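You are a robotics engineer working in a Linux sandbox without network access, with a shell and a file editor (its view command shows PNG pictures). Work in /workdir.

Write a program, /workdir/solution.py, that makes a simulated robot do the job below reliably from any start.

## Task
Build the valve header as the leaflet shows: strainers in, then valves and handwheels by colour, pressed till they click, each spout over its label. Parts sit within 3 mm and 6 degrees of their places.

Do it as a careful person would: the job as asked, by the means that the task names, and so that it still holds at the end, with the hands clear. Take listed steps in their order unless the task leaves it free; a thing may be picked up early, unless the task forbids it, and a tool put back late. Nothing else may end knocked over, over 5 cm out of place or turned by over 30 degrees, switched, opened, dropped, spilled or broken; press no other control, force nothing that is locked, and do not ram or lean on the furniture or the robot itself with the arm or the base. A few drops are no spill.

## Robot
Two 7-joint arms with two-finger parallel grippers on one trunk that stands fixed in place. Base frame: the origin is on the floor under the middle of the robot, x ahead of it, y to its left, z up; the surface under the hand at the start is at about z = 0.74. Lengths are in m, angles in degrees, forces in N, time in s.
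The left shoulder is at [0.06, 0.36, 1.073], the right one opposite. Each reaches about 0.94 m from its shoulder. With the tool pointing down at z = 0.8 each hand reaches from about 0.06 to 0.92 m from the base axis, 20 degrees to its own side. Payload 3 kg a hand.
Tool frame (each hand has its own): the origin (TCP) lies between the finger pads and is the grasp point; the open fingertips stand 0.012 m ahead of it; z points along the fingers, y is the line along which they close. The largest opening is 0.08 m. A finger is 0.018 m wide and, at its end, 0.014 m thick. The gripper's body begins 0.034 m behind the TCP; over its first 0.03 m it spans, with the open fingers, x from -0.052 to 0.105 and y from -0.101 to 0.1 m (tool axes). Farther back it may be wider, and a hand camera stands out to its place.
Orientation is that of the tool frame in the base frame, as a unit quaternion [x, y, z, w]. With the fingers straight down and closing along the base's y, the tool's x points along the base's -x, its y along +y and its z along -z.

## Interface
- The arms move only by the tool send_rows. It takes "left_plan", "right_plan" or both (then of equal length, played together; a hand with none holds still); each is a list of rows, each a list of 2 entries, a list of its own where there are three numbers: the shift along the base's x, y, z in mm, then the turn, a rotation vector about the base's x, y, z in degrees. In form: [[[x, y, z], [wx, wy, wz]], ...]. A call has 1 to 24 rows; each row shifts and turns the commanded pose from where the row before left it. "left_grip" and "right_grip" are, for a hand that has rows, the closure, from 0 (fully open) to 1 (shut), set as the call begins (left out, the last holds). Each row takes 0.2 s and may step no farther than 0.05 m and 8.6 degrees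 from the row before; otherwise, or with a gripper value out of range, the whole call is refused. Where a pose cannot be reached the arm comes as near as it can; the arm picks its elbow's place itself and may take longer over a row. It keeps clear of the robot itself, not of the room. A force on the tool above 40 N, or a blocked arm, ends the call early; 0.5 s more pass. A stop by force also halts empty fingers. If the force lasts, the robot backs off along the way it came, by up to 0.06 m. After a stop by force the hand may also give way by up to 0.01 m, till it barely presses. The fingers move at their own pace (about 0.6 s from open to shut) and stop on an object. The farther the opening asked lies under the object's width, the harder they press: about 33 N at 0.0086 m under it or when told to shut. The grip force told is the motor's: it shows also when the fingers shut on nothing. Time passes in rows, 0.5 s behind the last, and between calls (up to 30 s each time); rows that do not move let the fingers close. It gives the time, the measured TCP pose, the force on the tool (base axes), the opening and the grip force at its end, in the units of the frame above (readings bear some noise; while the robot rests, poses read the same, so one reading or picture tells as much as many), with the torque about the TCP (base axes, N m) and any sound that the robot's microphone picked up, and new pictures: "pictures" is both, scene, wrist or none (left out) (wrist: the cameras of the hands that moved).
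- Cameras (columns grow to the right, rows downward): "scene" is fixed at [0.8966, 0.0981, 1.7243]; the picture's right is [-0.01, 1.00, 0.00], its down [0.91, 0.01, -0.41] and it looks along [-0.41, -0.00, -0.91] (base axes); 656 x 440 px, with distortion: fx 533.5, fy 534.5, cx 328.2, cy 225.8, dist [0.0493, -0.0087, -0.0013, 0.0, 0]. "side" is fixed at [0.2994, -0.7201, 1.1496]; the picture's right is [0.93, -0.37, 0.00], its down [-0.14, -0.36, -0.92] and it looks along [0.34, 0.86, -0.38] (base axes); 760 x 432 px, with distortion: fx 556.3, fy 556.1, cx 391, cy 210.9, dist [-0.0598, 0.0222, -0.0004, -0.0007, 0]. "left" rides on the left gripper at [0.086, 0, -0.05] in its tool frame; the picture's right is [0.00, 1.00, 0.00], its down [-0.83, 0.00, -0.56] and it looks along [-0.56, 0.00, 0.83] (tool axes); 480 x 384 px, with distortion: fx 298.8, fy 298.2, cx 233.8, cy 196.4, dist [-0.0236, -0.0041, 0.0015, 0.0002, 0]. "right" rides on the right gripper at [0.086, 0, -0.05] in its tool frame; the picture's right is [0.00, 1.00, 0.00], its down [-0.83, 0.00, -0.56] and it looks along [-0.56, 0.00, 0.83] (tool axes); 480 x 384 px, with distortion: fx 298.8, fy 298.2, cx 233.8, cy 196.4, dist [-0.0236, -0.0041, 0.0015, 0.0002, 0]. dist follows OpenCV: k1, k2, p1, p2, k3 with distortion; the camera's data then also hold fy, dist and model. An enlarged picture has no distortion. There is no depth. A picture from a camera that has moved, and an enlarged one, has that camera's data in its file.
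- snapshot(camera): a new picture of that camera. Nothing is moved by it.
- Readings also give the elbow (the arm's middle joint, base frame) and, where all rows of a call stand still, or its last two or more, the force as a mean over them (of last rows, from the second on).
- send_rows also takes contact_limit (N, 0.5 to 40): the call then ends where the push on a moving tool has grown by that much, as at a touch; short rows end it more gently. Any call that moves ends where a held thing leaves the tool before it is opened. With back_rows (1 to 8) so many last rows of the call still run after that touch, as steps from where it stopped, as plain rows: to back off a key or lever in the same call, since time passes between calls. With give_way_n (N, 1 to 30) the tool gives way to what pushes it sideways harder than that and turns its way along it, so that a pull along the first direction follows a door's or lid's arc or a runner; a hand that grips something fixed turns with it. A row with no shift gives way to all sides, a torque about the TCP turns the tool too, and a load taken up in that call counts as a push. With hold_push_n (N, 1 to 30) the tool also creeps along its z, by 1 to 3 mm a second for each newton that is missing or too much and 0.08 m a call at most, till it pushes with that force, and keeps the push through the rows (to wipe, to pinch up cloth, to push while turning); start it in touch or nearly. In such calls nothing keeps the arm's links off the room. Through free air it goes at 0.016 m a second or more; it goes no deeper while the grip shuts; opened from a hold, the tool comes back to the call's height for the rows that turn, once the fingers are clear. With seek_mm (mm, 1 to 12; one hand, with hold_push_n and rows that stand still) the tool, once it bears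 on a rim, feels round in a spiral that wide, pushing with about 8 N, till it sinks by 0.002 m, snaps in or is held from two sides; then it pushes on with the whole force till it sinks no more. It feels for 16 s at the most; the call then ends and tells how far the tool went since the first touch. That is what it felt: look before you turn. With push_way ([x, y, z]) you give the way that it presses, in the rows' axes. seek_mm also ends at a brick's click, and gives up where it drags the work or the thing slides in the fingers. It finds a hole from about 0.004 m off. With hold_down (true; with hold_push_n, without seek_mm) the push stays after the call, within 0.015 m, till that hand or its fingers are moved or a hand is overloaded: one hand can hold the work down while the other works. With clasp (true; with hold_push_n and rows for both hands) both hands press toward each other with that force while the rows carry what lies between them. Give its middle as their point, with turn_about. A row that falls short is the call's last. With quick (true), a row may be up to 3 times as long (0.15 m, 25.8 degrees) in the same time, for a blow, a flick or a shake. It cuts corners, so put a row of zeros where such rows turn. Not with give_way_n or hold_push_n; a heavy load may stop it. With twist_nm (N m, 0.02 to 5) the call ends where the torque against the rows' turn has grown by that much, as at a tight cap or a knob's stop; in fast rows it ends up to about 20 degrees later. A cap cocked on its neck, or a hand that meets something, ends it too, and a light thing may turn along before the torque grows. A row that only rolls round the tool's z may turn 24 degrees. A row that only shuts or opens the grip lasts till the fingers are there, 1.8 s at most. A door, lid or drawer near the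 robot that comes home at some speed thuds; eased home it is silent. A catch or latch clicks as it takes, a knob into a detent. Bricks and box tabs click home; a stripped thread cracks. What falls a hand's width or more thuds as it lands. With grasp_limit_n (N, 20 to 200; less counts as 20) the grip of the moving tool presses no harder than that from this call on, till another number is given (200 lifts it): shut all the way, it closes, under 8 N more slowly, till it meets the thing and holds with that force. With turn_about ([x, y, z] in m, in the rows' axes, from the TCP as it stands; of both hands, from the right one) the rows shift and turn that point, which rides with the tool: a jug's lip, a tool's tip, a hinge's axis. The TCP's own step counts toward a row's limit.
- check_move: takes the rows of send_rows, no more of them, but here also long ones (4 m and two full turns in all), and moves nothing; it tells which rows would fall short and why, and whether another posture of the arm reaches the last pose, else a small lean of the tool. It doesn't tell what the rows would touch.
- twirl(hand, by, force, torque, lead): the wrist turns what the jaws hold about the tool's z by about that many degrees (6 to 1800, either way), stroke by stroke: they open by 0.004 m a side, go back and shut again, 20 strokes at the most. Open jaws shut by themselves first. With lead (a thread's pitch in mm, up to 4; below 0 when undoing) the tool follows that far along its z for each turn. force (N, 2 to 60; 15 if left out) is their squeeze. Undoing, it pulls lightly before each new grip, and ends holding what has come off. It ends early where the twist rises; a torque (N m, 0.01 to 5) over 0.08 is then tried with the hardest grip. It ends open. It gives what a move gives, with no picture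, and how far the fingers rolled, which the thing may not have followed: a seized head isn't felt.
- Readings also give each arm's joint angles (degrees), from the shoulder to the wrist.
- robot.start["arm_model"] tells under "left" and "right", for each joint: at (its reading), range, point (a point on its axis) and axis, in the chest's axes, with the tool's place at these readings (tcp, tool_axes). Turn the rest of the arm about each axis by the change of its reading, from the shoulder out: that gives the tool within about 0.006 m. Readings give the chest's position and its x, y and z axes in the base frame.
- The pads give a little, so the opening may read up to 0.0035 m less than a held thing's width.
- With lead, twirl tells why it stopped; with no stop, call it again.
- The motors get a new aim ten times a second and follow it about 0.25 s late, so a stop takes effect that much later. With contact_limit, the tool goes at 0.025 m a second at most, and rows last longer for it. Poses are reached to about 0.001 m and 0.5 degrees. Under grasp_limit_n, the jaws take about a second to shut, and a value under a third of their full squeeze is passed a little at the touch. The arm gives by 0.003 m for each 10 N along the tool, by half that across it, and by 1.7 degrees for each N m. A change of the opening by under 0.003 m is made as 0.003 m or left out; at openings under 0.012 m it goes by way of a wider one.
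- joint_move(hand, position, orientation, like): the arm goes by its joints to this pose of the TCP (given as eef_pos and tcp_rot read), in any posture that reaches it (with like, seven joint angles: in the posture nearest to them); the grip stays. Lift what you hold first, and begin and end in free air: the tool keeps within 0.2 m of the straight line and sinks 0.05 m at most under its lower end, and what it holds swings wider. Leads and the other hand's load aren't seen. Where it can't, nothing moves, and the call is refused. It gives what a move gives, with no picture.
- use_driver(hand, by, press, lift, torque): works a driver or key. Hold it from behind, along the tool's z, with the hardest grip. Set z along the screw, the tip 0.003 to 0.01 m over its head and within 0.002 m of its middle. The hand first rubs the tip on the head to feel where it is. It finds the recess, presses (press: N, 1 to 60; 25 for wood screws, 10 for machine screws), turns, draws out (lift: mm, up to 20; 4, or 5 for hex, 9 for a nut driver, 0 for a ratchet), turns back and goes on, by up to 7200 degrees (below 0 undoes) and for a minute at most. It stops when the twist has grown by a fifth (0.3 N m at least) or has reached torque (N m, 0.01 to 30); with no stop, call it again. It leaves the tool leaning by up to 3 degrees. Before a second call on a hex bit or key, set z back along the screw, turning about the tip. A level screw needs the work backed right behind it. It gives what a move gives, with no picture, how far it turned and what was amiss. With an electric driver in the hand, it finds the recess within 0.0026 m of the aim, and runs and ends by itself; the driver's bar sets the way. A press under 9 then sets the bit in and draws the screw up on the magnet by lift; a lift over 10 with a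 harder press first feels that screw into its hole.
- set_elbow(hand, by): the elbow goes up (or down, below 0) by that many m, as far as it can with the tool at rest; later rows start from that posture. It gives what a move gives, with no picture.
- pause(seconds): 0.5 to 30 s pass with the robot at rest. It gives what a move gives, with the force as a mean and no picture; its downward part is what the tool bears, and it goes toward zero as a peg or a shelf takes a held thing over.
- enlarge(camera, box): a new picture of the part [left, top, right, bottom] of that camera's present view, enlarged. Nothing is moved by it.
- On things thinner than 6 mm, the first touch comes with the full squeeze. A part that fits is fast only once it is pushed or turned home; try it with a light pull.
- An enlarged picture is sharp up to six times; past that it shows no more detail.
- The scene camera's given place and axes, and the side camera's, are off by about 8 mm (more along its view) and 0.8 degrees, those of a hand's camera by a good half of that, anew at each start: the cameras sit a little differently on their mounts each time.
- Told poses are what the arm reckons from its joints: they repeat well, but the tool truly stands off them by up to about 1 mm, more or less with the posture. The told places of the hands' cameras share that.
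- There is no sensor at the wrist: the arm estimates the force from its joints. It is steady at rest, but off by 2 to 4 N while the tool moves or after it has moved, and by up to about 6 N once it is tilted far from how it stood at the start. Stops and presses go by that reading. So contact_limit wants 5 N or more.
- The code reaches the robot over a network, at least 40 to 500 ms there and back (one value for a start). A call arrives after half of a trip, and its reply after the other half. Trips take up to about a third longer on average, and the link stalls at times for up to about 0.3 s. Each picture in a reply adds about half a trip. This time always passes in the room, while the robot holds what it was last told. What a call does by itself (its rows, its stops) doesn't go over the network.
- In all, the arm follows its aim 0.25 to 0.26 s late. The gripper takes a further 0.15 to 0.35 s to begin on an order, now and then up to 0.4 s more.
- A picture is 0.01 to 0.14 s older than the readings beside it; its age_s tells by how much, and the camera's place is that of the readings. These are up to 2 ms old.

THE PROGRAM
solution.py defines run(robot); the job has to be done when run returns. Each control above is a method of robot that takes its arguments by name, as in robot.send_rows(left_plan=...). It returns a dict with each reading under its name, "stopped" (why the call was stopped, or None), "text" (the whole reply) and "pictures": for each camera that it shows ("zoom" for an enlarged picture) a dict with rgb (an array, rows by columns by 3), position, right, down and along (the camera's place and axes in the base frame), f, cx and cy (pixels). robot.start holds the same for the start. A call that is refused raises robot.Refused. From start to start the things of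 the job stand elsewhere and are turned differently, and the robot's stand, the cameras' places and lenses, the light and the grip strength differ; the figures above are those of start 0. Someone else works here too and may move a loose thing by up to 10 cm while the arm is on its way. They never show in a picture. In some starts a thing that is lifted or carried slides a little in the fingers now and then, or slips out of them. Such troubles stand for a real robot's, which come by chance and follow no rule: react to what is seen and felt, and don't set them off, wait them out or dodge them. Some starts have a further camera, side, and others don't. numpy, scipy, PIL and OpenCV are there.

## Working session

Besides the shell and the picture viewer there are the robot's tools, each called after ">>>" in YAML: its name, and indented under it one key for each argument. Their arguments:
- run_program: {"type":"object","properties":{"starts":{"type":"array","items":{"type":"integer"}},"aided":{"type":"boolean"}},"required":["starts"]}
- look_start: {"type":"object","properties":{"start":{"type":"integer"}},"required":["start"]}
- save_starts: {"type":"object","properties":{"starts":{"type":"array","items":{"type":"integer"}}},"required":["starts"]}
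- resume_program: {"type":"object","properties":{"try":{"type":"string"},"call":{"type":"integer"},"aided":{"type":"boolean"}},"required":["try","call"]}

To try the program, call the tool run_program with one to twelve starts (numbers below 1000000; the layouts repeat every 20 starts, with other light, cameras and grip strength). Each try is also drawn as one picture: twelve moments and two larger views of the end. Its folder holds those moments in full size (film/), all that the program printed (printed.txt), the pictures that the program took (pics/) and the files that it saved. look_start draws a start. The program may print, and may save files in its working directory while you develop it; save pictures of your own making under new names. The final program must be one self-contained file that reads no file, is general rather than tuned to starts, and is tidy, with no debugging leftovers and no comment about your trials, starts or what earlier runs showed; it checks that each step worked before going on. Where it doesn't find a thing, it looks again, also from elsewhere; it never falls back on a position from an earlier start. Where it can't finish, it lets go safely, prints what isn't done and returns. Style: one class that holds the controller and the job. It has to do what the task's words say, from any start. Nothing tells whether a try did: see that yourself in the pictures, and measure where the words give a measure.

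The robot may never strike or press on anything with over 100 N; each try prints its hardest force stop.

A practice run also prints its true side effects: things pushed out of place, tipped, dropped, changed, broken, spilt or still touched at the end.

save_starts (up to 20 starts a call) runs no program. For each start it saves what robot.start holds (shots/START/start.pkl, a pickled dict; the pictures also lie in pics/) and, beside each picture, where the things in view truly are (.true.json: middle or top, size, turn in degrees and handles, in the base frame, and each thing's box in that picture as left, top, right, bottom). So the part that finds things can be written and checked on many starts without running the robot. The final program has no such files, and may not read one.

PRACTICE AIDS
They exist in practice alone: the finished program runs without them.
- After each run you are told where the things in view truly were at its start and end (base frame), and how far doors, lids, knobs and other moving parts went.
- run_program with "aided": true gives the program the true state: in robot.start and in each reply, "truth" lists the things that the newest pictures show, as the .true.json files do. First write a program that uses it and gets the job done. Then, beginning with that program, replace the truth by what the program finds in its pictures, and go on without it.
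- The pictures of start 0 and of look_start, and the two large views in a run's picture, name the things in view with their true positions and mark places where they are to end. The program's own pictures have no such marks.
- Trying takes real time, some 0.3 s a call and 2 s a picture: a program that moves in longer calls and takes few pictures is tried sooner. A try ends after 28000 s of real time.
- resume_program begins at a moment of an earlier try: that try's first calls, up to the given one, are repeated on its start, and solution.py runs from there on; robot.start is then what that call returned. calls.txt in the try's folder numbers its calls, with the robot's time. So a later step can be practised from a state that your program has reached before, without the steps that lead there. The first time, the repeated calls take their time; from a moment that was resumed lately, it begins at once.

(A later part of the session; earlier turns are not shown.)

```bash
cd /workdir && sed -n 420,900p solution.py
```

```text
        for view in views:
            a, b = pull(view, outline, poses[0], span, inverse(view.pose) @ poses)
            matrix, vector = matrix + a, vector + b
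        values = values - np.linalg.solve(matrix, vector)
    return before @ frame(values[:3], values[3:]) @ after


def mount_error(views, header):
    """Fits one hand camera's true place on its mount to its pictures of its own finger pads and of
    the header, which the last of them showed at that pose. Gives that correction and the header's pose."""
    told, last = [view.pose for view in views], views[-1]
    shifts = grid(*[np.arange(-14, 14.1, 0.7)] * 2, np.arange(-14, 15, 2.0))
    moves = last.pose @ frame(shifts) @ inverse(last.pose)
    best = sum(match(view, pads_outline(view.opening), view.pose @ frame(-shifts) @ inverse(view.pose) @ view.tool, 1.5)
               for view in views[-2:]).argmax()
    values, header = np.r_[shifts[best], np.zeros(9)], levelled(moves[best] @ header)
    prior = 1 / np.square([5, 5, 5, 0.6, 0.6, 0.6, 20, 20, 10, 0.01, 0.01, 5])
    ports = header_outline(range(4))
    for span in (4, 4, 4, 3, 3, 3, 2, 2, 1.5, 1.5, 1.5):
        mounts, headers = nudged(values[:6]), header @ nudged(values[6:])
        matrix, vector = np.diag(prior), prior * values
        for view, pose in zip(views, told):
            view.pose = pose @ mounts[0]
            cameras = inverse(pose @ mounts)
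            a, b = pull(view, ports, headers[0], span, np.concatenate([cameras @ headers[0], cameras[0] @ headers[1:]]))
            matrix, vector = matrix + a, vector + b
            a, b = pull(view, pads_outline(view.opening), view.tool, min(span, 3), cameras @ view.tool)
            matrix[:6, :6] += 2 * a
            vector[:6] += 2 * b
        values = values - np.linalg.solve(matrix, vector)
    return frame(values[:3], values[3:6]), header @ frame(values[6:9], values[9:])


# ---------------------------------------------------------------- finding things

def label_blobs(view, z):
    """Coloured patches of a label's size: colour, middle, yaw."""
    blobs = []
    for colour, mask in colour_masks(view.image).items():
        mask = cv2.morphologyEx(mask.astype(np.uint8), cv2.MORPH_CLOSE, np.ones((3, 3), np.uint8))
        for contour in cv2.findContours(mask, cv2.RETR_EXTERNAL, cv2.CHAIN_APPROX_NONE)[0]:
            if len(contour) < 40:
                continue
            flat = on_level(view, contour[:, 0], z)[:, :2].astype(np.float32)
            middle, (a, b), angle = cv2.minAreaRect(flat)
            if a > b:
                a, b, angle = b, a, angle + 90
            filled = cv2.contourArea(cv2.convexHull(flat)) / max(a * b, 1)
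            if abs(a - LABEL_SIZE[0]) < 6 and abs(b - LABEL_SIZE[1]) < 8 and filled > 0.85:
                blobs.append((colour, np.array(middle), wrapped(angle, 180)))
    return blobs


def header_guesses(view, table, order):
    """Poses of the header that the labels in the picture allow; order is their colours, if known."""
    blobs = label_blobs(view, table + LABEL_Z)
    for colour, middle, yaw in blobs:
        for _, other, _ in blobs:
            dx, dy = other - middle
            row = wrapped(np.degrees(np.arctan2(-dx, dy)), 180)
            if 60 < np.hypot(dx, dy) < 260 and abs(wrapped(row - yaw, 180)) < 6:
                yaw = row
        for slot, y in enumerate(PORT_Y):
            if order is None or order[slot] == colour:
                yield frame((*middle, table), (0, 0, yaw)) @ frame((-LABEL_X, -y, 0))


def rim_points(view, pose):
    """Points on the rim of the tray that the view shows near the pose; none if there is no tray."""
    for shift, turn, step, blur in ((90, 15, 5, 2.0), (8, 2, 1, 0.6)):
        x, y, yaw = grid(*[np.arange(-shift, shift + 1, step)] * 2, np.arange(-turn, turn + 0.1, step / 2)).T
        poses = pose @ frame(np.c_[x, y, 0 * x], np.outer(yaw, (0, 0, 1)))
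        scores = match(view, tray_outline, poses, blur)
        pose = poses[scores.argmax()]
    sides = rectangle(TRAY_SIZE - TRAY_WALL, (0, 0, TRAY_RIM)) if scores.max() > SURE else []
    return placed(pose, np.reshape([np.linspace(*ends, 50) for ends in sides], (-1, 3)))


def label_colours(view, header):
    """The labels' colours, port by port: "plain" where there is none, None where it isn't seen."""
    rim = np.array([(x, y, 0) for x, y in grid(np.linspace(-13, 13, 5), np.linspace(-28, 28, 9))
                    if abs(x) > 12 or abs(y) > 27])
    colours = []
    for y in PORT_Y:
        points = placed(header, rim + (LABEL_X, y, LABEL_Z))
        shares = dict(colour_shares(view, points), plain=0.4)
        seen = pixel_index(view, project(view, points))[2].mean() > 0.4
        colours.append(max(shares, key=shares.get) if seen else None)
    return colours


def part_colour(view, kind, pose):
    """A wheel's colour or that of a valve's collar; None where it can't be told."""
    if kind == "wheel":
        shares = colour_shares(view, placed(pose, skin(kind) * (0.85, 0.85, 0.7) + (0, 0, 2)))
        least = 0.6 if tilt_of(pose) < 10 else 0.85
    else:
        eye = placed(inverse(pose), view.pose[None, :3, 3])
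        angle, z = grid(np.arctan2(eye[0, 1], eye[0, 0]) + np.radians(np.arange(-75, 76, 7.5)), (3, 7, 11)).T
        points = np.c_[18.3 * np.cos(angle), 18.3 * np.sin(angle), z]
        out = samples(points, 0, np.ones((1, len(points)), bool))
        out = shaded(out, eye, [(-24, 0, SPOUT_Z, 10), (-30, 0, SPOUT_Z, 10)])
        shares, least = colour_shares(view, placed(pose, points), out[0, :, 6] > 0), 0.15
        shares["yellow"] *= 0.3                    # brass looks much like it
    colour = max(shares, key=shares.get)
    return colour if shares[colour] > least else None


def spout_turned(view, pose):
    """The valve's pose turned about its axis to where the spout is seen."""
    poses = pose @ frame(turn=np.outer(np.arange(0, 360, 3), (0, 0, 1)))
    poses = poses[poses[:, 2, 0] < 0.5]            # it can't point down into the table
    return poses[match(view, lambda eye: valve_outline(eye)[:, -42:], poses, 1.0).argmax()]


def rib_turned(view, pose):
    """The wheel's pose turned about its axis, by the least angle, to where its eight ribs are seen."""
    x, y, _ = placed(inverse(pose), view.pose[None, :3, 3])[0]
    rib = bearing = np.degrees(np.arctan2(y, x))
    for window in (56, 13, 13):
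        angles = np.radians(rib + np.arange(-window, window + 0.1, 0.5))
        angle, z = grid(angles, np.arange(2, 10.1, 0.5)).T
        pixels = project(view, placed(pose, np.c_[20.3 * np.cos(angle), 20.3 * np.sin(angle), z]))
        flank = cv2.remap(view.image, pixels.reshape(len(angles), -1, 2).astype(np.float32), None, cv2.INTER_LINEAR)
        steps = np.linalg.norm(np.gradient(np.log(flank.mean(1) + 10), axis=0), axis=1)
        steps = np.sqrt(np.maximum(steps - np.median(steps), 0))
        rib = bearing + wrapped(np.angle(steps @ np.exp(8j * angles), deg=True) / 8 - bearing, 45)
    return pose @ frame(turn=(0, 0, wrapped(rib, 45)))


def skin(kind):
    """Points all over a part's surface."""
    shape = PARTS[kind]
    z, angle = grid(np.linspace(0, shape.height, 12), np.radians(np.arange(0, 360, 20))).T
    radius = np.interp(z, *shape.taper)
    points = np.c_[radius * np.cos(angle), radius * np.sin(angle), z]
    return np.vstack([points, spout_skin()]) if kind == "valve" else points


def spout_skin():
    x, angle = grid((-24, -29, -34), np.radians(np.arange(0, 360, 30))).T
    return np.c_[x, 9 * np.cos(angle), SPOUT_Z + 9 * np.sin(angle)]


def middle_of(kind):
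    return frame((0, 0, PARTS[kind].height / 2))


def bore_shown(view, pose):
    """Whether the face of the wheel that is turned to the camera has the dark bore in its middle."""
    eye = placed(inverse(pose), view.pose[None, :3, 3])[0]
    radius, angle = grid((2, 8), np.radians(np.arange(0, 360, 30))).T
    points = np.c_[radius * np.cos(angle), radius * np.sin(angle), np.full_like(angle, 14.5 * (eye[2] > 7))]
    row, column, _ = pixel_index(view, project(view, placed(pose, points)))
    middle, around = view.image[row, column].max(1).reshape(2, -1)
    return np.median(middle) < 0.65 * np.percentile(around, 10)


def upended(kind, pose):
    """The pose with the part's ends changed round."""
    middle = frame((0, 0, 7.25)) if kind == "wheel" else middle_of(kind)
    return pose @ middle @ frame(turn=(180, 0, 0)) @ inverse(middle)


def leeway(kind, pose, free):
    """How far a part may be turned about its x and y from the way it was taken to rest."""
    return np.array([12.0, 0.0 if kind == "strainer" and tilt_of(pose) > 85 else 12.0]) * free


def credit(view, kind, poses):
    """How far a match at each pose is trusted: a strainer seldom leans, and seen from its end it is only a ring."""
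    x, y, z = np.abs(inverse(poses) @ view.pose)[:, :3, 3].T
    upright = np.abs(poses[:, 2, 2])
    leaning = (kind == "strainer") & (upright > 0.09) & (upright < 0.99)
    return np.where(leaning, np.minimum(np.hypot(x, y) / (z + 1), 0.82), 1.0)


def fit_part(view, kind, pose, free):
    """Fits a part near the pose, upright unless it is free to lean or lie; gives it as a record."""
    middle, (swing, lean) = middle_of(kind), leeway(kind, pose, free) + 0.1
    spread = (6, 6, 1.5 if free else 3, lean, lean, swing)
    if kind == "valve":
        spans = (6, 5, 4, 3, 2, 2) if free else (4, 3, 2, 2)
        pose = spout_turned(view, refine([view], BODIES[kind], pose, spread, spans, levelled(pose @ middle)))
        spread = (3, 3, 3, lean / 2, lean / 2, 5)
    pose = refine([view], OUTLINES[kind], pose, spread, pivot=levelled(pose @ middle))
    foot_shown = placed(inverse(pose), view.pose[None, :3, 3])[0, 2] < 7
    if kind == "wheel" and bore_shown(view, pose) != foot_shown or kind == "strainer" and tilt_of(pose) > 90:
        pose = upended(kind, pose)
    score = (match(view, OUTLINES[kind], pose[None], 0.6) * credit(view, kind, pose[None]))[0]
    colour = None if kind == "strainer" else part_colour(view, kind, pose)
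    return SimpleNamespace(kind=kind, pose=pose, score=score, colour=colour)


def settled(view, kind, pose, table, free):
    """The best match among the poses close around this one, at the heights that the part may rest on."""
    middle, steps = middle_of(kind), np.arange(-3, 3.1, 0.75)
    turns = np.unique(grid(*np.outer(leeway(kind, pose, free), np.linspace(-1, 1, 5)), (0,)), axis=0)
    sight = (pose @ middle)[:3, 3] - view.pose[:3, 3]
    for _ in range(1 + free):
        shifts = grid(steps, steps, table + np.array(FLOORS) - placed(pose, skin(kind))[:, 2].min())
        poses = frame(shifts * (1, 1, 0) + shifts[:, 2:] * sight / sight[2]) @ pose
        pose = poses[match(view, BODIES[kind], poses, 1.0).argmax()]
        poses = pose @ middle @ frame(turn=turns) @ inverse(middle)
        pose = poses[match(view, BODIES[kind], poses, 1.0).argmax()]
    return pose


def candidates(view, kind, table, free, where):
    """The best matches of a part on the table or a tray: standing or, if it is free, in any way it may rest.
    where tells which of the places given to it are to be searched."""
    stride = 3 if kind == "strainer" else 4
    attitudes = np.array([frame(turn=(0, 0, heading)) @ frame(turn=(0, tilt, 0))
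                          for tilt, sweep, step in (PARTS[kind].rests if free else [(0, 1, 1)])
                          for heading in range(0, sweep, step)]) @ inverse(middle_of(kind))
    levels = table + FLOORS[1] - placed(attitudes, skin(kind))[..., 2].min(1)
    slides = grid(*[(np.arange(4) - 1.5) * stride] * 2)
    tiles = grid(*(np.arange(2 * stride, side, 4 * stride) for side in view.size))
    places = on_level(view, tiles, levels.mean())
    weights = likeness(view, kind, tiles[:, None] + slides) if free else np.ones((len(tiles), len(slides)))
    near = np.linalg.norm(places - view.pose[:3, 3], axis=1) < 1.3 * view.focal[0]
    wanted = where(places) & near & (weights.max(1) > 0.3)
    if not wanted.any():
        return []
    tiles, pixels = tiles[wanted], (tiles[wanted, None] + slides).reshape(-1, 2)
    poses = np.concatenate([frame(on_level(view, tiles, level)) @ turn for turn, level in zip(attitudes, levels)])
    scores = match(view, BODIES[kind], poses, stride / 2.5, slides=slides)
    scores = (scores * credit(view, kind, poses).repeat(len(slides))).reshape(len(attitudes), -1)
    scores *= weights[wanted].ravel()
    found = []
    while len(found) < (50 if free else 10) and scores.max() > 0.1:
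        way, spot = np.unravel_index(scores.argmax(), scores.shape)
        alike = attitudes[:, :3, 2] @ attitudes[way, :3, 2] > 0.9
        distance = np.linalg.norm(pixels - pixels[spot], axis=1) / stride
        scores[np.ix_(alike, distance < 2.3)] = 0
        scores[:, distance < 6] *= 0.97 if free else 0.7
        pose = frame(on_level(view, pixels[spot], levels[way])[0]) @ attitudes[way]
        found.append(fit_part(view, kind, settled(view, kind, pose, table, free), free))
    return sorted(found, key=lambda part: -part.score)


def fit_header(view, pose, bare):
    """Fits the header near the pose; gives the fit and its score."""
    outline = header_outline(bare)
    pose = refine([view], outline, levelled(pose), (8, 8, 3, 0.15, 0.15, 3), (6, 5, 4, 3, 2, 2, 1.5, 1.5))
    return pose, match(view, outline, pose[None], 0.6, 0.25)[0]


def fit_held(view, close, kind, pose):
    """Fits a part between the fingers, which may have slid or swung there; gives the fit and its score."""
    tool, outline = view.tool, OUTLINES[kind]
    x, z, swing = grid(np.arange(-9, 9.1, 1.5), np.arange(-9, 19, 1.5), np.arange(-28, 29, 4)).T
    poses = tool @ frame(np.c_[x, 0 * x, z], np.outer(swing, (0, 1, 0))) @ inverse(tool) @ pose
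    scores = match(view, outline, poses, 1.5)
    axis = (inverse(tool) @ pose)[:3, 2]
    pivot = tool @ frame(turn=(0, np.degrees(np.arctan2(axis[0], axis[2])), 0))
    spread = (4, 0.7, 4, 0.7, 5, 5 if kind == "valve" else 0.01)
    fits = [refine([view], outline, start, spread, pivot=pivot) for start in [pose, *poses[np.argsort(-scores)[:3]]]]
    fits = [refine([close], outline, fit, spread, (3, 2, 2, 1.5, 1.5, 1.5), pivot) for fit in fits]
    scores = match(close, outline, np.array(fits), 0.6)
    best = (scores + (0.04, 0, 0, 0)).argmax()     # it has most likely stayed as it was
    return fits[best], scores[best]


def is_standing(part):
    return tilt_of(part.pose) < 6


def centre(part):
    return part.pose @ middle_of(part.kind)


def surface(part):
    return placed(part.pose, skin(part.kind))


def alike(a, b, within):
    """Whether two records of a part agree in place and attitude."""
    agree = a.pose[:3, 2] @ b.pose[:3, 2]
    return apart(centre(a), centre(b)) < within and (abs(agree) if a.kind == "strainer" else agree) > 0.96


def overlap(a, b):
    return apart(centre(a), centre(b)) < 0.4 * (PARTS[a.kind].width + PARTS[b.kind].width)


# ---------------------------------------------------------------- the hand among the things

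def pointing_down(position, yaw=0.0, pitch=0.0):
    """The tool with its fingers down and, at yaw 0, its camera on the robot's side; pitch lifts the camera."""
    return frame(position, (0, 0, yaw)) @ frame(turn=(0, 180 + pitch, 0))


def path(start, end, step):
    """Poses from one to the other that begin and end gently, no farther apart than step."""
    shift, turn = end[:3, 3] - start[:3, 3], turn_of(end @ inverse(start))
    count = int(np.ceil(1.5 * max(np.linalg.norm(shift) / step, np.linalg.norm(turn) / 8))) + 1
    share = np.linspace(0, 1, count + 1)[1:, None]
    share = share * share * (3 - 2 * share)
    poses = frame(turn=share * turn) @ start
    poses[:, :3, 3] = start[:3, 3] + share * shift
    return list(poses)


def finger_corners(opening, side):
    pad = grid((-10, 10), (opening / 2, opening / 2 + 12), (-8, FINGERTIP))
    root = grid((-12, 12), (opening / 2 + 2, opening / 2 + 25), (-30,))
    return np.vstack([pad, root]) * (1, side, 1)


def lowest_finger(tool):
    return placed(tool, finger_corners(0, 1))[:, 2].min()


def clearance(tool, opening, points, shutting=False):
    """Least gap between the points and a hand that comes to this pose fingers first; below 0 if they meet.
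    If it is shutting there, the room between the fingers counts as well."""
    half = opening / 2
    inner = -half if shutting else half
    x0, x1, y0, y1, front = np.array([
        (-10, 10, inner, half + 14, FINGERTIP), (-12, 12, inner, half + 24, -10),  # the fingers and their roots
        (-26, 26, -104, 104, -34), (-54, 0, -22, 22, -44),                         # the gripper's body
        (0, 112, -22, 22, -50), (-60, 60, -104, 104, -80)]).T[..., None]           # the camera and the wrist
    x, y, z = placed(inverse(tool), points).T
    beyond = np.array([np.maximum(x0 - x, x - x1), np.maximum(y0 - np.abs(y), np.abs(y) - y1), z - front])
    return (np.linalg.norm(np.maximum(beyond, 0), axis=0) + np.minimum(beyond.max(0), 0)).min(initial=np.inf)


def header_points():
    """Points on top of the header's plate, pipe, clamps and ports."""
    angle, y = grid(np.radians(np.arange(0, 181, 30)), np.arange(-156, 157, 8)).T
    pipe = np.c_[16 * np.cos(angle), y, 29 + 16 * np.sin(angle)]
    angle, y, z = grid(np.radians(np.arange(0, 360, 30)), PORT_Y, (55, PORT_TOP)).T
    ports = np.c_[13 * np.cos(angle), y + 13 * np.sin(angle), z]
    plate = grid(np.arange(-77, 38, 9.5), np.arange(-170, 171, 10), (FLOORS[2] - 2,))
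    return np.vstack([plate, pipe, ports, grid(np.arange(-22, 23, 11), (-86, -74, 74, 86), (45, 60))])


def facing(part, yaw):
    """The part's pose; a fallen strainer, whose ends are alike, has its top toward the camera of a hand at that yaw."""
    axis, camera = part.pose[:3, 2], pointing_down((0, 0, 0), yaw)[:3, 0]
    return upended(part.kind, part.pose) if part.kind == "strainer" and axis @ camera + axis[2] < 0 else part.pose


def grasp_pose(part, way):
    """The tool's pose for that way of taking the part, the fingertips no lower than what the part lies on."""
    point = (facing(part, way.yaw) @ frame((0, 0, way.hold)))[:3, 3]
    tool = pointing_down(point, way.yaw, way.pitch)
    lift = 0 if is_standing(part) else max(3, surface(part)[:, 2].min() - 1 - lowest_finger(tool))
    return raised(tool, max(lift, way.lowest - lowest_finger(tool))) @ frame((way.aside, 0, 0))


def pinched(part, way, tool):
    """How the part lies in the tool's frame once the fingers have centred and squared it."""
    grasp = inverse(tool) @ facing(part, way.yaw)
    point, axis = (grasp @ frame((0, 0, way.hold)))[:3, 3], grasp[:3, 2]
    square = axis * ((0, 1, 0) if way.endwise else (1, 0, 1))
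    return frame(point * (1, 0, 1), np.degrees(np.cross(axis, square / np.linalg.norm(square)))) @ frame(-point) @ grasp


# ---------------------------------------------------------------- the job

class HeaderJob:
    """Drives the two hands and keeps what is known of the things on the table.

    A step that goes wrong raises RuntimeError, and the part is tried again from where it then is.
    A part that can't be found or got at raises LookupError, and waits till the others of its kind are done.
    """

    def __init__(self, robot):
        self.robot = robot
        self.hands = [SimpleNamespace(name=name, posture=list(robot.start[f"{name}_joint angles"]), held=None,
                                      correction=np.eye(4), parked=False, cramped=False, misses=0)
                      for name in SHOULDERS]
        self.read(robot.start)
        for hand in self.hands:
            hand.aim = hand.tool
            hand.mount = inverse(hand.tool) @ told_pose(robot.start["pictures"][hand.name])
        self.table = TABLE
        self.header = None
        self.middle = None                         # where the header stood at first, amid the trays and the leaflet
        self.colours = None
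        self.rims = np.zeros((0, 3))               # points on the trays' rims
        self.loose = []
        self.mounted = {}
        self.blocked = []                          # grasps and places to set down at that came to nothing
        self.trail = None                          # where a part was last known to be before it went missing
        self.searched = []                         # the places from which it has been looked for since
        self.relaid = 0                            # how often it has been put down without coming to stand
        self.redone = False                        # whether it has been taken off its place to be set straighter

    # ------------------------------------------------------------ moving

    def read(self, reply):
        for hand in self.hands:
            if f"{hand.name}_eef_pos" in reply:
                hand.tool = frame(np.asarray(reply[f"{hand.name}_eef_pos"]) * 1000)
                hand.tool[:3, :3] = Rotation.from_quat(reply[f"{hand.name}_tcp_rot"]).as_matrix()
                hand.force = np.asarray(reply[f"{hand.name}_contact_force"], float)
                hand.width = reply[f"{hand.name}_grip_width"] * 1000
                strayed = np.abs(np.subtract(reply[f"{hand.name}_joint angles"], hand.posture))
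                hand.cramped |= max(strayed[0], strayed[2]) > 90       # these two can wind up against each other
        return reply

    def send(self, hand, poses, opening=None, **options):
        """Plays rows through the poses; gives the last reply. Rows count from the commanded pose, hand.aim."""
        if opening is not None:
            options[f"{hand.name}_grip"] = float(np.clip(1 - opening / 80, 0, 1))
        hand.parked = False
        for first in range(0, len(poses), 24):
            batch = poses[first:first + 24]
            rows = [[(b[:3, 3] - a[:3, 3]).tolist(), turn_of(b @ inverse(a)).tolist()]
                    for a, b in zip([hand.aim] + batch, batch)]
            reply = self.read(self.robot.send_rows(**{f"{hand.name}_plan": rows}, **options))
            hand.aim = hand.tool if reply["stopped"] else batch[-1]
            if hand.held and hand.width < hand.held.width - 6:
                self.trail, self.searched = hand.tool, []
                raise RuntimeError(f"the {self.let_go(hand).kind} slipped out of the {hand.name} hand")
            if reply["stopped"]:
                break
        return reply

    def glide(self, hand, *poses, step=30.0, **options):
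        """Moves through free air by way of the poses. Where the tool ends corrects the reckoning of its aim."""
        rows = [row for a, b in zip((hand.aim,) + poses, poses) for row in path(a, b, step)]
        stopped = self.send(hand, rows + [poses[-1]], **options)["stopped"]
        error = inverse(poses[-1]) @ hand.tool
        if stopped or np.linalg.norm(error[:3, 3]) > 6:
            self.fell_short(hand, stopped or "out of reach")
        hand.aim = hand.aim @ frame(0.35 * error[:3, 3], 0.35 * turn_of(error))

    def fell_short(self, hand, why):
        hand.aim, hand.cramped, hand.misses = hand.tool, True, hand.misses + 1
        raise RuntimeError(f"the {hand.name} hand did not get where it was sent: {why}")

    def feel(self, hand, pose, short=2.5, step=3.5):
        """Moves slowly to the pose, and may meet something within short mm of it. The force reading
        wanders, so a stop counts as a touch only if it comes twice at the same place."""
        for _ in range(5):
            before = hand.tool
            stopped = self.send(hand, path(hand.aim, pose, step) + [pose], contact_limit=6)["stopped"]
            if not stopped or np.linalg.norm(hand.tool[:3, 3] - before[:3, 3]) < 1.5:
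                break
        left = np.linalg.norm(hand.tool[:3, 3] - pose[:3, 3])
        if stopped and left > short:
            raise RuntimeError(f"something is in the {hand.name} hand's way")
        if left > max(short, 6):
            self.fell_short(hand, "out of reach")

    def grip(self, hand, opening):
        self.send(hand, [hand.aim], opening=opening)

    def let_go(self, hand):
        part, hand.held = hand.held, None
        self.grip(hand, part.opening)
        return part

    def draw_back(self, hand, distance):
        self.glide(hand, hand.aim @ frame((0, 0, -distance)), step=15)

    def overhead(self, hand, pose):
        """The pose, raised where need be till the hand and its load pass over everything."""
        load = placed(hand.held.grasp, skin(hand.held.kind)) if hand.held else np.zeros((1, 3))
        hang = max(np.linalg.norm(load, axis=1).max(), FINGERTIP + 5)
        top = self.table + 200 if self.header is None else self.obstacles()[:, 2].max()
        return raised(pose, max(top + hang + 18 - pose[2, 3], 0))

    def travel(self, hand, pose, **options):
        """Goes to the pose over the things, the other hand having made room."""
        for each in self.hands:
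            if each is not hand or hand.cramped:
                self.park(each)
        self.cross(hand, pose, **options)

    def cross(self, hand, pose, **options):
        if close_to(hand.aim, pose, 15, 10):
            self.glide(hand, pose, **options)
            return
        start, end = self.overhead(hand, hand.aim), self.overhead(hand, pose)
        first, last = self.swivel(hand, start), self.swivel(hand, end)
        ways = [start] + [self.swivelled(hand, start + share * (end - start), first + share * (last - first))
```

```bash
cd /workdir && sed -n 900,1240p solution.py
```

```text
        ways = [start] + [self.swivelled(hand, start + share * (end - start), first + share * (last - first))
                          for share in np.linspace(0, 1, 2 + int(abs(last - first) // 100))[1:-1]] + [end]
        rows = [row for a, b in zip(ways, ways[1:]) for row in path(a, b, 45)]
        if self.middle is not None and min(clearance(row, 80, self.leaflet()) for row in rows) < 15:
            ways = [start] + [frame((min(self.middle[0] - 50 - way[0, 3], 0), 0, 0)) @ way for way in ways] + [end]
        ways = [hand.aim] + ways + [pose]
        self.glide(hand, *[b for a, b in zip(ways, ways[1:]) if not np.allclose(a, b)], **options)

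    def park(self, hand):
        """Takes the hand out to its side. An arm that fell short or wound itself up gets its first posture back."""
        pose = pointing_down((430, 1.55 * SHOULDERS[hand.name][1], self.table + 280))
        if not hand.parked:
            self.cross(hand, pose, step=45)
        if hand.cramped:
            with suppress(self.robot.Refused):
                self.read(self.robot.joint_move(hand=hand.name, position=(pose[:3, 3] / 1000).tolist(),
                                                orientation=[0.0, 1.0, 0.0, 0.0], like=hand.posture))
                hand.aim = hand.tool
        hand.parked, hand.cramped = True, False

    def reach(self, hand, pose):
        return np.linalg.norm(pose[:2, 3] - SHOULDERS[hand.name])

    def within_reach(self, hand, pose, most, least=1.0):
        """The pose, drawn in toward the shoulder where it lies too far off and pushed out where too near."""
        reach = self.reach(hand, pose)
        return frame((*(pose[:2, 3] - SHOULDERS[hand.name]) * (np.clip(reach, least, most) / reach - 1), 0)) @ pose

    def bearing(self, hand, pose):
        """The way from the shoulder to the pose, and the sign of the turn that is outward for this arm."""
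        x, y = pose[:2, 3] - SHOULDERS[hand.name]
        return np.degrees(np.arctan2(y, x)), -np.sign(SHOULDERS[hand.name][1])

    def swivel(self, hand, pose):
        bearing, outward = self.bearing(hand, pose)
        return wrapped(outward * (yaw_of(pose) - bearing) - np.mean(SWIVELS)) + np.mean(SWIVELS)

    def swivelled(self, hand, place, swivel, pitch=0.0):
        bearing, outward = self.bearing(hand, place)
        return pointing_down(place[:3, 3], bearing + outward * swivel, pitch)

    # ------------------------------------------------------------ looking

    def view_of(self, hand, picture, zoom=1.0):
        told = told_pose(picture)
        view = make_view(picture, told @ hand.correction, zoom)
        view.tool, view.opening = told @ inverse(hand.mount), hand.width
        return view

    def look(self, hand):
        return self.view_of(hand, self.robot.snapshot(camera=hand.name)["pictures"][hand.name])

    def look_closer(self, hand, view, points):
        """An enlarged picture of the part of the view that shows the points."""
        pixels = np.clip(project(view, points), 0, view.size)
        low, high = pixels.min(0) - 12, pixels.max(0) + 12
        zoom = float(np.clip((view.size / (high - low)).min(), 1.5, 4))
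        half = view.size / zoom / 2
        middle = np.clip((low + high) / 2, half, view.size - half)
        box = [int(value) for value in (*(middle - half), *(middle + half))]
        return self.view_of(hand, self.robot.enlarge(camera=hand.name, box=box)["pictures"]["zoom"], zoom)

    def past_hand(self, hand, view):
        """The view with the fingers and what they hold marked as hiding it."""
        view = SimpleNamespace(**{**vars(view), "free": view.free.copy()})
        for side in (-1, 1):
            cover(view, placed(view.tool, finger_corners(view.opening, side)))
        if hand.held:
            cover(view, placed(view.tool @ hand.held.grasp, skin(hand.held.kind)))
        return view

    def port(self, number, height=0.0):
        """Upright pose over a port, turned as the header is."""
        return frame((self.header @ frame((0, PORT_Y[number], height)))[:3, 3], (0, 0, yaw_of(self.header)))

    def spot_header(self, view):
        """Brings the header's pose up to date, if the view shows it."""
        bare = [port for port in range(4) if ("valve", port) not in self.mounted]
        guesses = [] if self.header is None else [self.header]
        for guess in header_guesses(view, self.table, self.colours):
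            if all(apart(guess, other) > 2 for other in guesses):
                guesses.append(guess)
        fits = [fit_header(view, guess, bare) for guess in guesses]
        poses = [pose for pose, score in fits if score > 0.5 and self.labels_agree(view, pose)]
        if poses:
            self.header = poses[match(view, header_outline(bare), np.array(poses), 0.6, 1.0).argmax()]
            self.table = self.header[2, 3]
        return bool(poses)

    def labels_agree(self, view, header):
        seen = label_colours(view, header)
        if self.colours is None:
            return "plain" not in seen and len(set(seen) - {None}) >= 2
        return sum((colour == known) - (colour not in (None, known)) for colour, known in zip(seen, self.colours)) > 0

    def find_header(self):
        """Looks for the header from high over the table."""
        for x, y in grid((500, 600, 400), (0, 200, -200)):
            hand = self.hands[int(y <= 0)]
            self.travel(hand, pointing_down((x, y, self.table + 310)))
            if self.spot_header(self.past_hand(hand, self.look(hand))):
                return
        raise RuntimeError("the header is not to be seen")

    def calibrate(self, hand):
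        """Finds how the hand's camera sits on its mount, from three pictures of the header,
        and reads the labels."""
        for attempt in range(4):
            middle = self.within_reach(hand, self.header @ frame((-40, 0, 175 + 10 * attempt)), 735)
            views, seen = [], []
            for x, y, z, yaw in ((-30, -60, 15, 20), (-30, 60, 15, -20), (25, 0, -15, 0)):
                self.travel(hand, pointing_down(middle[:3, 3] + (x, y, z), yaw_of(self.header) + yaw), opening=80)
                views.append(self.look(hand))
                seen.append(self.spot_header(self.past_hand(hand, views[-1])))
            if not all(seen):
                self.find_header()
                continue
            change, header = mount_error(views, self.header)
            views = [self.past_hand(hand, view) for view in views]
            if min(match(view, header_outline(range(4)), header[None], 0.6, 0.25)[0] for view in views) > 0.6:
                hand.correction, self.header = hand.correction @ change, header
                readings = zip(*(label_colours(view, header) for view in views))
                colours = [max(HUES, key=reading.count) if set(reading) & set(HUES) else None for reading in readings]
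                if set(colours) == set(HUES):
                    self.colours = colours
                if self.colours:
                    return
        raise RuntimeError("the header and its labels could not be measured")

    # ------------------------------------------------------------ the loose parts

    def fitted(self):
        """The surfaces of the parts that are on the header."""
        return [placed(self.header @ pose, skin(kind)) for (kind, _), pose in self.mounted.items()]

    def obstacles(self, but=None):
        loose = [surface(part) for part in self.loose if part is not but]
        return np.vstack([placed(self.header, header_points()), self.rims, *self.fitted(), *loose])

    def leaflet(self):
        """Points on the front of the room kept for the leaflet, which leans back behind the header."""
        y, z = grid(np.arange(-252, 253, 12), np.arange(0, 270, 12)).T
        return self.middle + np.c_[90 + 0.45 * z, y, z]

    def open_table(self, places):
        """Which of the places are neither on the header's pipe nor in the leaflet's room."""
        x, y, _ = np.abs(placed(inverse(self.header), places)).T
        ahead, aside, _ = (places - self.middle).T
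        return ~((x < 18) & (y < 155) | (ahead > 125) & (np.abs(aside) < 200))

    def perched(self, part):
        """Whether it is a valve or a wheel that sits loose, and maybe cocked, over a port."""
        high = part.pose[2, 3] > self.table + PARTS[part.kind].seat - 3
        over_port = any(apart(part.pose, self.port(port)) < 8 for port in range(4))
        return part.kind != "strainer" and tilt_of(part.pose) < 25 and high and over_port

    def confirmed(self, hand, view, part, free):
        """The part, fitted anew in an enlarged picture unless it is plain to see; None if it isn't there."""
        if free or part.score < SURE + 0.1:
            close = self.past_hand(hand, self.look_closer(hand, view, surface(part)))
            starts = [part.pose, settled(close, part.kind, part.pose, self.table, True)] if free else [part.pose]
            part = max((fit_part(close, part.kind, pose, free) for pose in starts), key=lambda fit: fit.score)
            if free and is_standing(part) and not self.perched(part):
                part = fit_part(close, part.kind, levelled(part.pose), False)
        rests = -10 < surface(part)[:, 2].min() - self.table < 18 and self.open_table(centre(part)[None, :3, 3])[0]
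        return part if (rests or self.perched(part)) and part.score > SURE - 0.05 * free else None

    def note(self, part):
        """Records the part in place of what was thought to be there. As brass may pass for yellow,
        that colour doesn't overrule an earlier reading."""
        for old in self.loose:
            if old.kind == part.kind and alike(old, part, 10) and part.colour in (None, "yellow"):
                part.colour = old.colour or part.colour
        self.loose = [old for old in self.loose if not overlap(old, part)] + [part]

    def forget(self, part):
        self.loose = [other for other in self.loose if other is not part]

    def note_parts(self, hand, view, kind, free, doubt=0.3, near=None):
        """Looks for parts of one kind, all over the view or near a place, and notes those that are confirmed."""
        def where(places):
            return self.open_table(places) & (near is None or np.linalg.norm(places[:, :2] - near[:2, 3], axis=1) < 130)

        for points in self.fitted():
            cover(view, points)
        tried, found = [], []
        for part in candidates(view, kind, self.table, free, where):
            known = any(alike(part, other, 8) for other in tried) or any(overlap(part, other) for other in found)
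            likely = part.score > doubt and (free or part.colour or kind != "wheel")
            if likely and not known and len(tried) - len(found) < 5:
                tried.append(part)
                part = self.confirmed(hand, view, part, free)
                if part and (part.colour or kind != "wheel"):
                    found.append(part)
                    self.note(part)
        for part in found:
            cover(view, surface(part))
        return found

    def note_landed(self, hand, view, kind, port):
        """Whether a part has landed on its port: a strainer is then home, the others have to be taken again."""
        self.spot_header(view)
        shape, leans = PARTS[kind], np.arange(-15, 15.1, 2.5)
        x, y, z = grid(leans, leans, np.arange(shape.seat - shape.rim, 2, 1.5)).T
        poses = self.port(port, shape.rim) @ frame(turn=np.c_[x, y, 0 * z]) @ frame(np.outer(z, (0, 0, 1)))
        room = np.vstack([placed(self.port(port, height), skin(kind)) for height in (shape.seat, shape.rim)])
        close = self.past_hand(hand, self.look_closer(hand, view, room))
        if kind == "strainer":
            pose, score = self.fit_mounted([view, close], kind, port)
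            if score > SURE:
                self.mounted[kind, port] = inverse(self.header) @ pose
            return score > SURE
        part = fit_part(close, kind, poses[match(close, BODIES[kind], poses, 1.5).argmax()], True)
        landed = part.score > SURE and self.perched(part)
        if landed:
            self.note(part)
        return landed

    def next_lookout(self, kind):
        """A place not yet searched from: where the part went missing or else over its tray, then all around."""
        first = np.array({"strainer": (20, -305, 165), "valve": (-20, 305, 185), "wheel": (-20, -305, 185)}[kind])
        if self.trail is not None:
            x, y, _ = self.trail[:3, 3] - self.middle
            first = np.array([min(x - 40, 20), y, 185])
        places = [first, *grid((0, -130, -260), range(-540, 541, 120), (175,)), *grid((110,), (-400, 400), (175,))]
        places = [place for place in places if all(np.linalg.norm(place - other) > 30 for other in self.searched)]
        if not places:
            raise LookupError(f"the {kind} is nowhere to be seen")
        self.searched.append(min(places, key=lambda place: np.linalg.norm(place - first)))
        return pointing_down(self.middle + self.searched[-1])

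    def may_be(self, part, colour):
        """Whether the part may have that colour; one that is already on the header was misread."""
        return part.colour in [colour, None] + [self.colours[port] for kind, port in self.mounted if kind == part.kind]

    def known(self, kind, colour):
        return [part for part in self.loose if part.kind == kind and self.may_be(part, colour)]

    def search(self, kind, colour, port):
        """Looks from the next place for a loose part of that kind and colour, and notes all that it sees."""
        pose = self.next_lookout(kind)
        hand = min(self.hands, key=lambda hand: self.reach(hand, pose))
        self.travel(hand, self.within_reach(hand, pose, EASY_REACH, LEAST_REACH))
        view = self.past_hand(hand, self.look(hand))
        lost_at_port = self.trail is not None and apart(self.trail, self.port(port)) < 60
        if lost_at_port and apart(pose, self.port(port)) < 150 and self.note_landed(hand, view, kind, port):
            return
        for each in ("valve", "wheel", "strainer"):            # a piece of a larger part may pass for a smaller one
            if any((each, number) not in self.mounted for number in range(4)):
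                self.note_parts(hand, view, each, False, 0.35 if each == kind else SURE)
        if self.trail is not None or not self.known(kind, colour):
            self.note_parts(hand, view, kind, True)

    def look_again(self, hand, part, colour):
        """The part as it is now, which may not be where it was; None if it is nowhere near or of another colour."""
        view, free = self.past_hand(hand, self.look(hand)), not is_standing(part) or self.perched(part)
        seen = self.confirmed(hand, view, fit_part(view, part.kind, part.pose, free), free)
        if seen and alike(seen, part, 10):
            self.note(seen)
            return seen if self.may_be(seen, colour) else None
        self.forget(part)
        for free in (False, True):
            found = [other for other in self.note_parts(hand, view, part.kind, free, near=part.pose)
                     if self.may_be(other, colour)]
            if found:
                return min(found, key=lambda other: (other.colour != colour, apart(other.pose, part.pose)))
        self.trail = part.pose
        return None

    # ------------------------------------------------------------ taking up and putting down

    def ways_to_take(self, hand, part):
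        """Grasps of the part, each with a cost for all that speaks against it but lack of room.
        A standing part is taken so that it can be mounted, a fallen one so that it is soonest stood up."""
        shape, standing, detour = PARTS[part.kind], is_standing(part), 5 + 8 * self.relaid
        for yaw in np.arange(-180, 180, 2.0):
            level = pointing_down(part.pose[:3, 3], yaw)
            swivel, askew = self.swivel(hand, level), wrapped(yaw - yaw_of(part.pose))
            ahead, across, down = facing(part, yaw)[:3, 2] @ level[:3, :3]
            slant, swing = np.degrees(np.arcsin(min(abs(across), 1))), np.degrees(np.arctan2(ahead, -down))
            endwise = slant > 78
            if not SWIVELS[0] < swivel < SWIVELS[1] or slant > 20 and not endwise:
                continue
            holds = [shape.grip] if standing else [shape.height / 2] if endwise else shape.holds
            spout = abs(part.pose[:3, 0] @ level[:3, 1]) * (part.kind == "valve" and not standing and not endwise)
            for pitch, hold in grid((0, -14, 14, -28, 28), holds):
                wrist = self.reach(hand, level @ frame((-200 * np.sin(np.radians(pitch)), 0, 0)))
                sticks_out = spout * (abs(hold - SPOUT_Z) < 15)    # the closing fingers roll such a spout upright
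                if pitch < -14 and abs(swivel - TIPPING) > 25 and wrist < 650 or sticks_out > 0.85:
                    continue
                cost = 0.01 * abs(yaw) + 0.02 * abs(pitch) + 0.002 * wrist + 0.3 * max(wrist - FULL_REACH, 0)
                if standing:
                    spout_astray = 0.1 * abs(wrapped(askew, 180)) + 3 * (abs(askew) > 90)
                    cost += 5 * (pitch != 0) + (part.kind == "valve") * spout_astray
                elif endwise:
                    cost += detour + 4 + 0.2 * (90 - slant)
                else:
                    tumbles = np.ceil(max(abs(swing + pitch - 9) - 57, 0) / 90)
                    cost += detour * tumbles + 0.15 * slant + 3 * (hold < 15) + 2 * sticks_out
                width = shape.height if endwise else shape.width
                yield SimpleNamespace(cost=cost, yaw=yaw, pitch=pitch, hold=hold, endwise=endwise, width=width,
                                      opening=min(width + 14, 80) if endwise else shape.opening + 22 * sticks_out)

    def variants(self, part, way):
        """The grasp and its changes for a tight place: less open, off to one side, the fingertips over the rims.
        A valve is never taken by the middle of its ends, where a pad would sink into its bore."""
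        over_rim = self.table + TRAY_RIM + 1
        over_middle = over_rim + FINGERTIP - centre(part)[2, 3]
        within_grasp = over_middle < (15 if way.pitch == 0 else 6)
        narrower = min(0.55 * (way.opening - way.width), 8.5)
        sides = (0,) if not way.endwise else (-6, 6) if part.kind == "valve" else (0, -5, 5)
        for narrow, aside, high in grid((0, 1), sides, range(1 + within_grasp)):
            changes = dict(cost=way.cost + 3 * narrow + 0.3 * abs(aside) + high * max(over_middle, 1),
                           opening=way.opening - narrow * narrower, aside=aside, lowest=high * over_rim)
            yield SimpleNamespace(**{**vars(way), **changes})

    def best_way(self, hand, part):
        """The grasp that costs least, with the room that it leaves the hand.
        The leaflet's room is generous, so reaching into it counts for less."""
        own, others, leaflet = (points[np.linalg.norm(points[:, :2] - part.pose[:2, 3], axis=1) < 260]
                                for points in (surface(part), self.obstacles(but=part), self.leaflet()))
        best, shutting = SimpleNamespace(cost=np.inf), not self.perched(part)  # what it is perched on is inside it
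        for plain in sorted(self.ways_to_take(hand, part), key=lambda way: way.cost):
            if plain.cost >= best.cost:
                break
            for way in self.variants(part, plain):
                if way.cost < best.cost:
                    tool = grasp_pose(part, way)
                    slack = clearance(tool, way.opening, leaflet)
                    way.room = min(clearance(tool, way.opening, own), clearance(tool, way.opening, others, shutting),
                                   max(slack, slack / 3))
                    way.cost += np.interp(way.room, (-30, -4, 1, 6), (120, 25, 1.5, 0))
                    way.cost += 10 * sum(close_to(tool, tried, 6, 12) for tried in self.blocked)
                    best = min(best, way, key=lambda way: way.cost)
        return best

    def clear_of_things(self, pose, opening):
        """The pose, raised where need be till a hand with that opening touches nothing that is known."""
        points = np.vstack([self.obstacles(), self.leaflet()])
        return raised(pose, next((h for h in range(0, 100, 5) if clearance(raised(pose, h), opening, points) > 1), 100))
```

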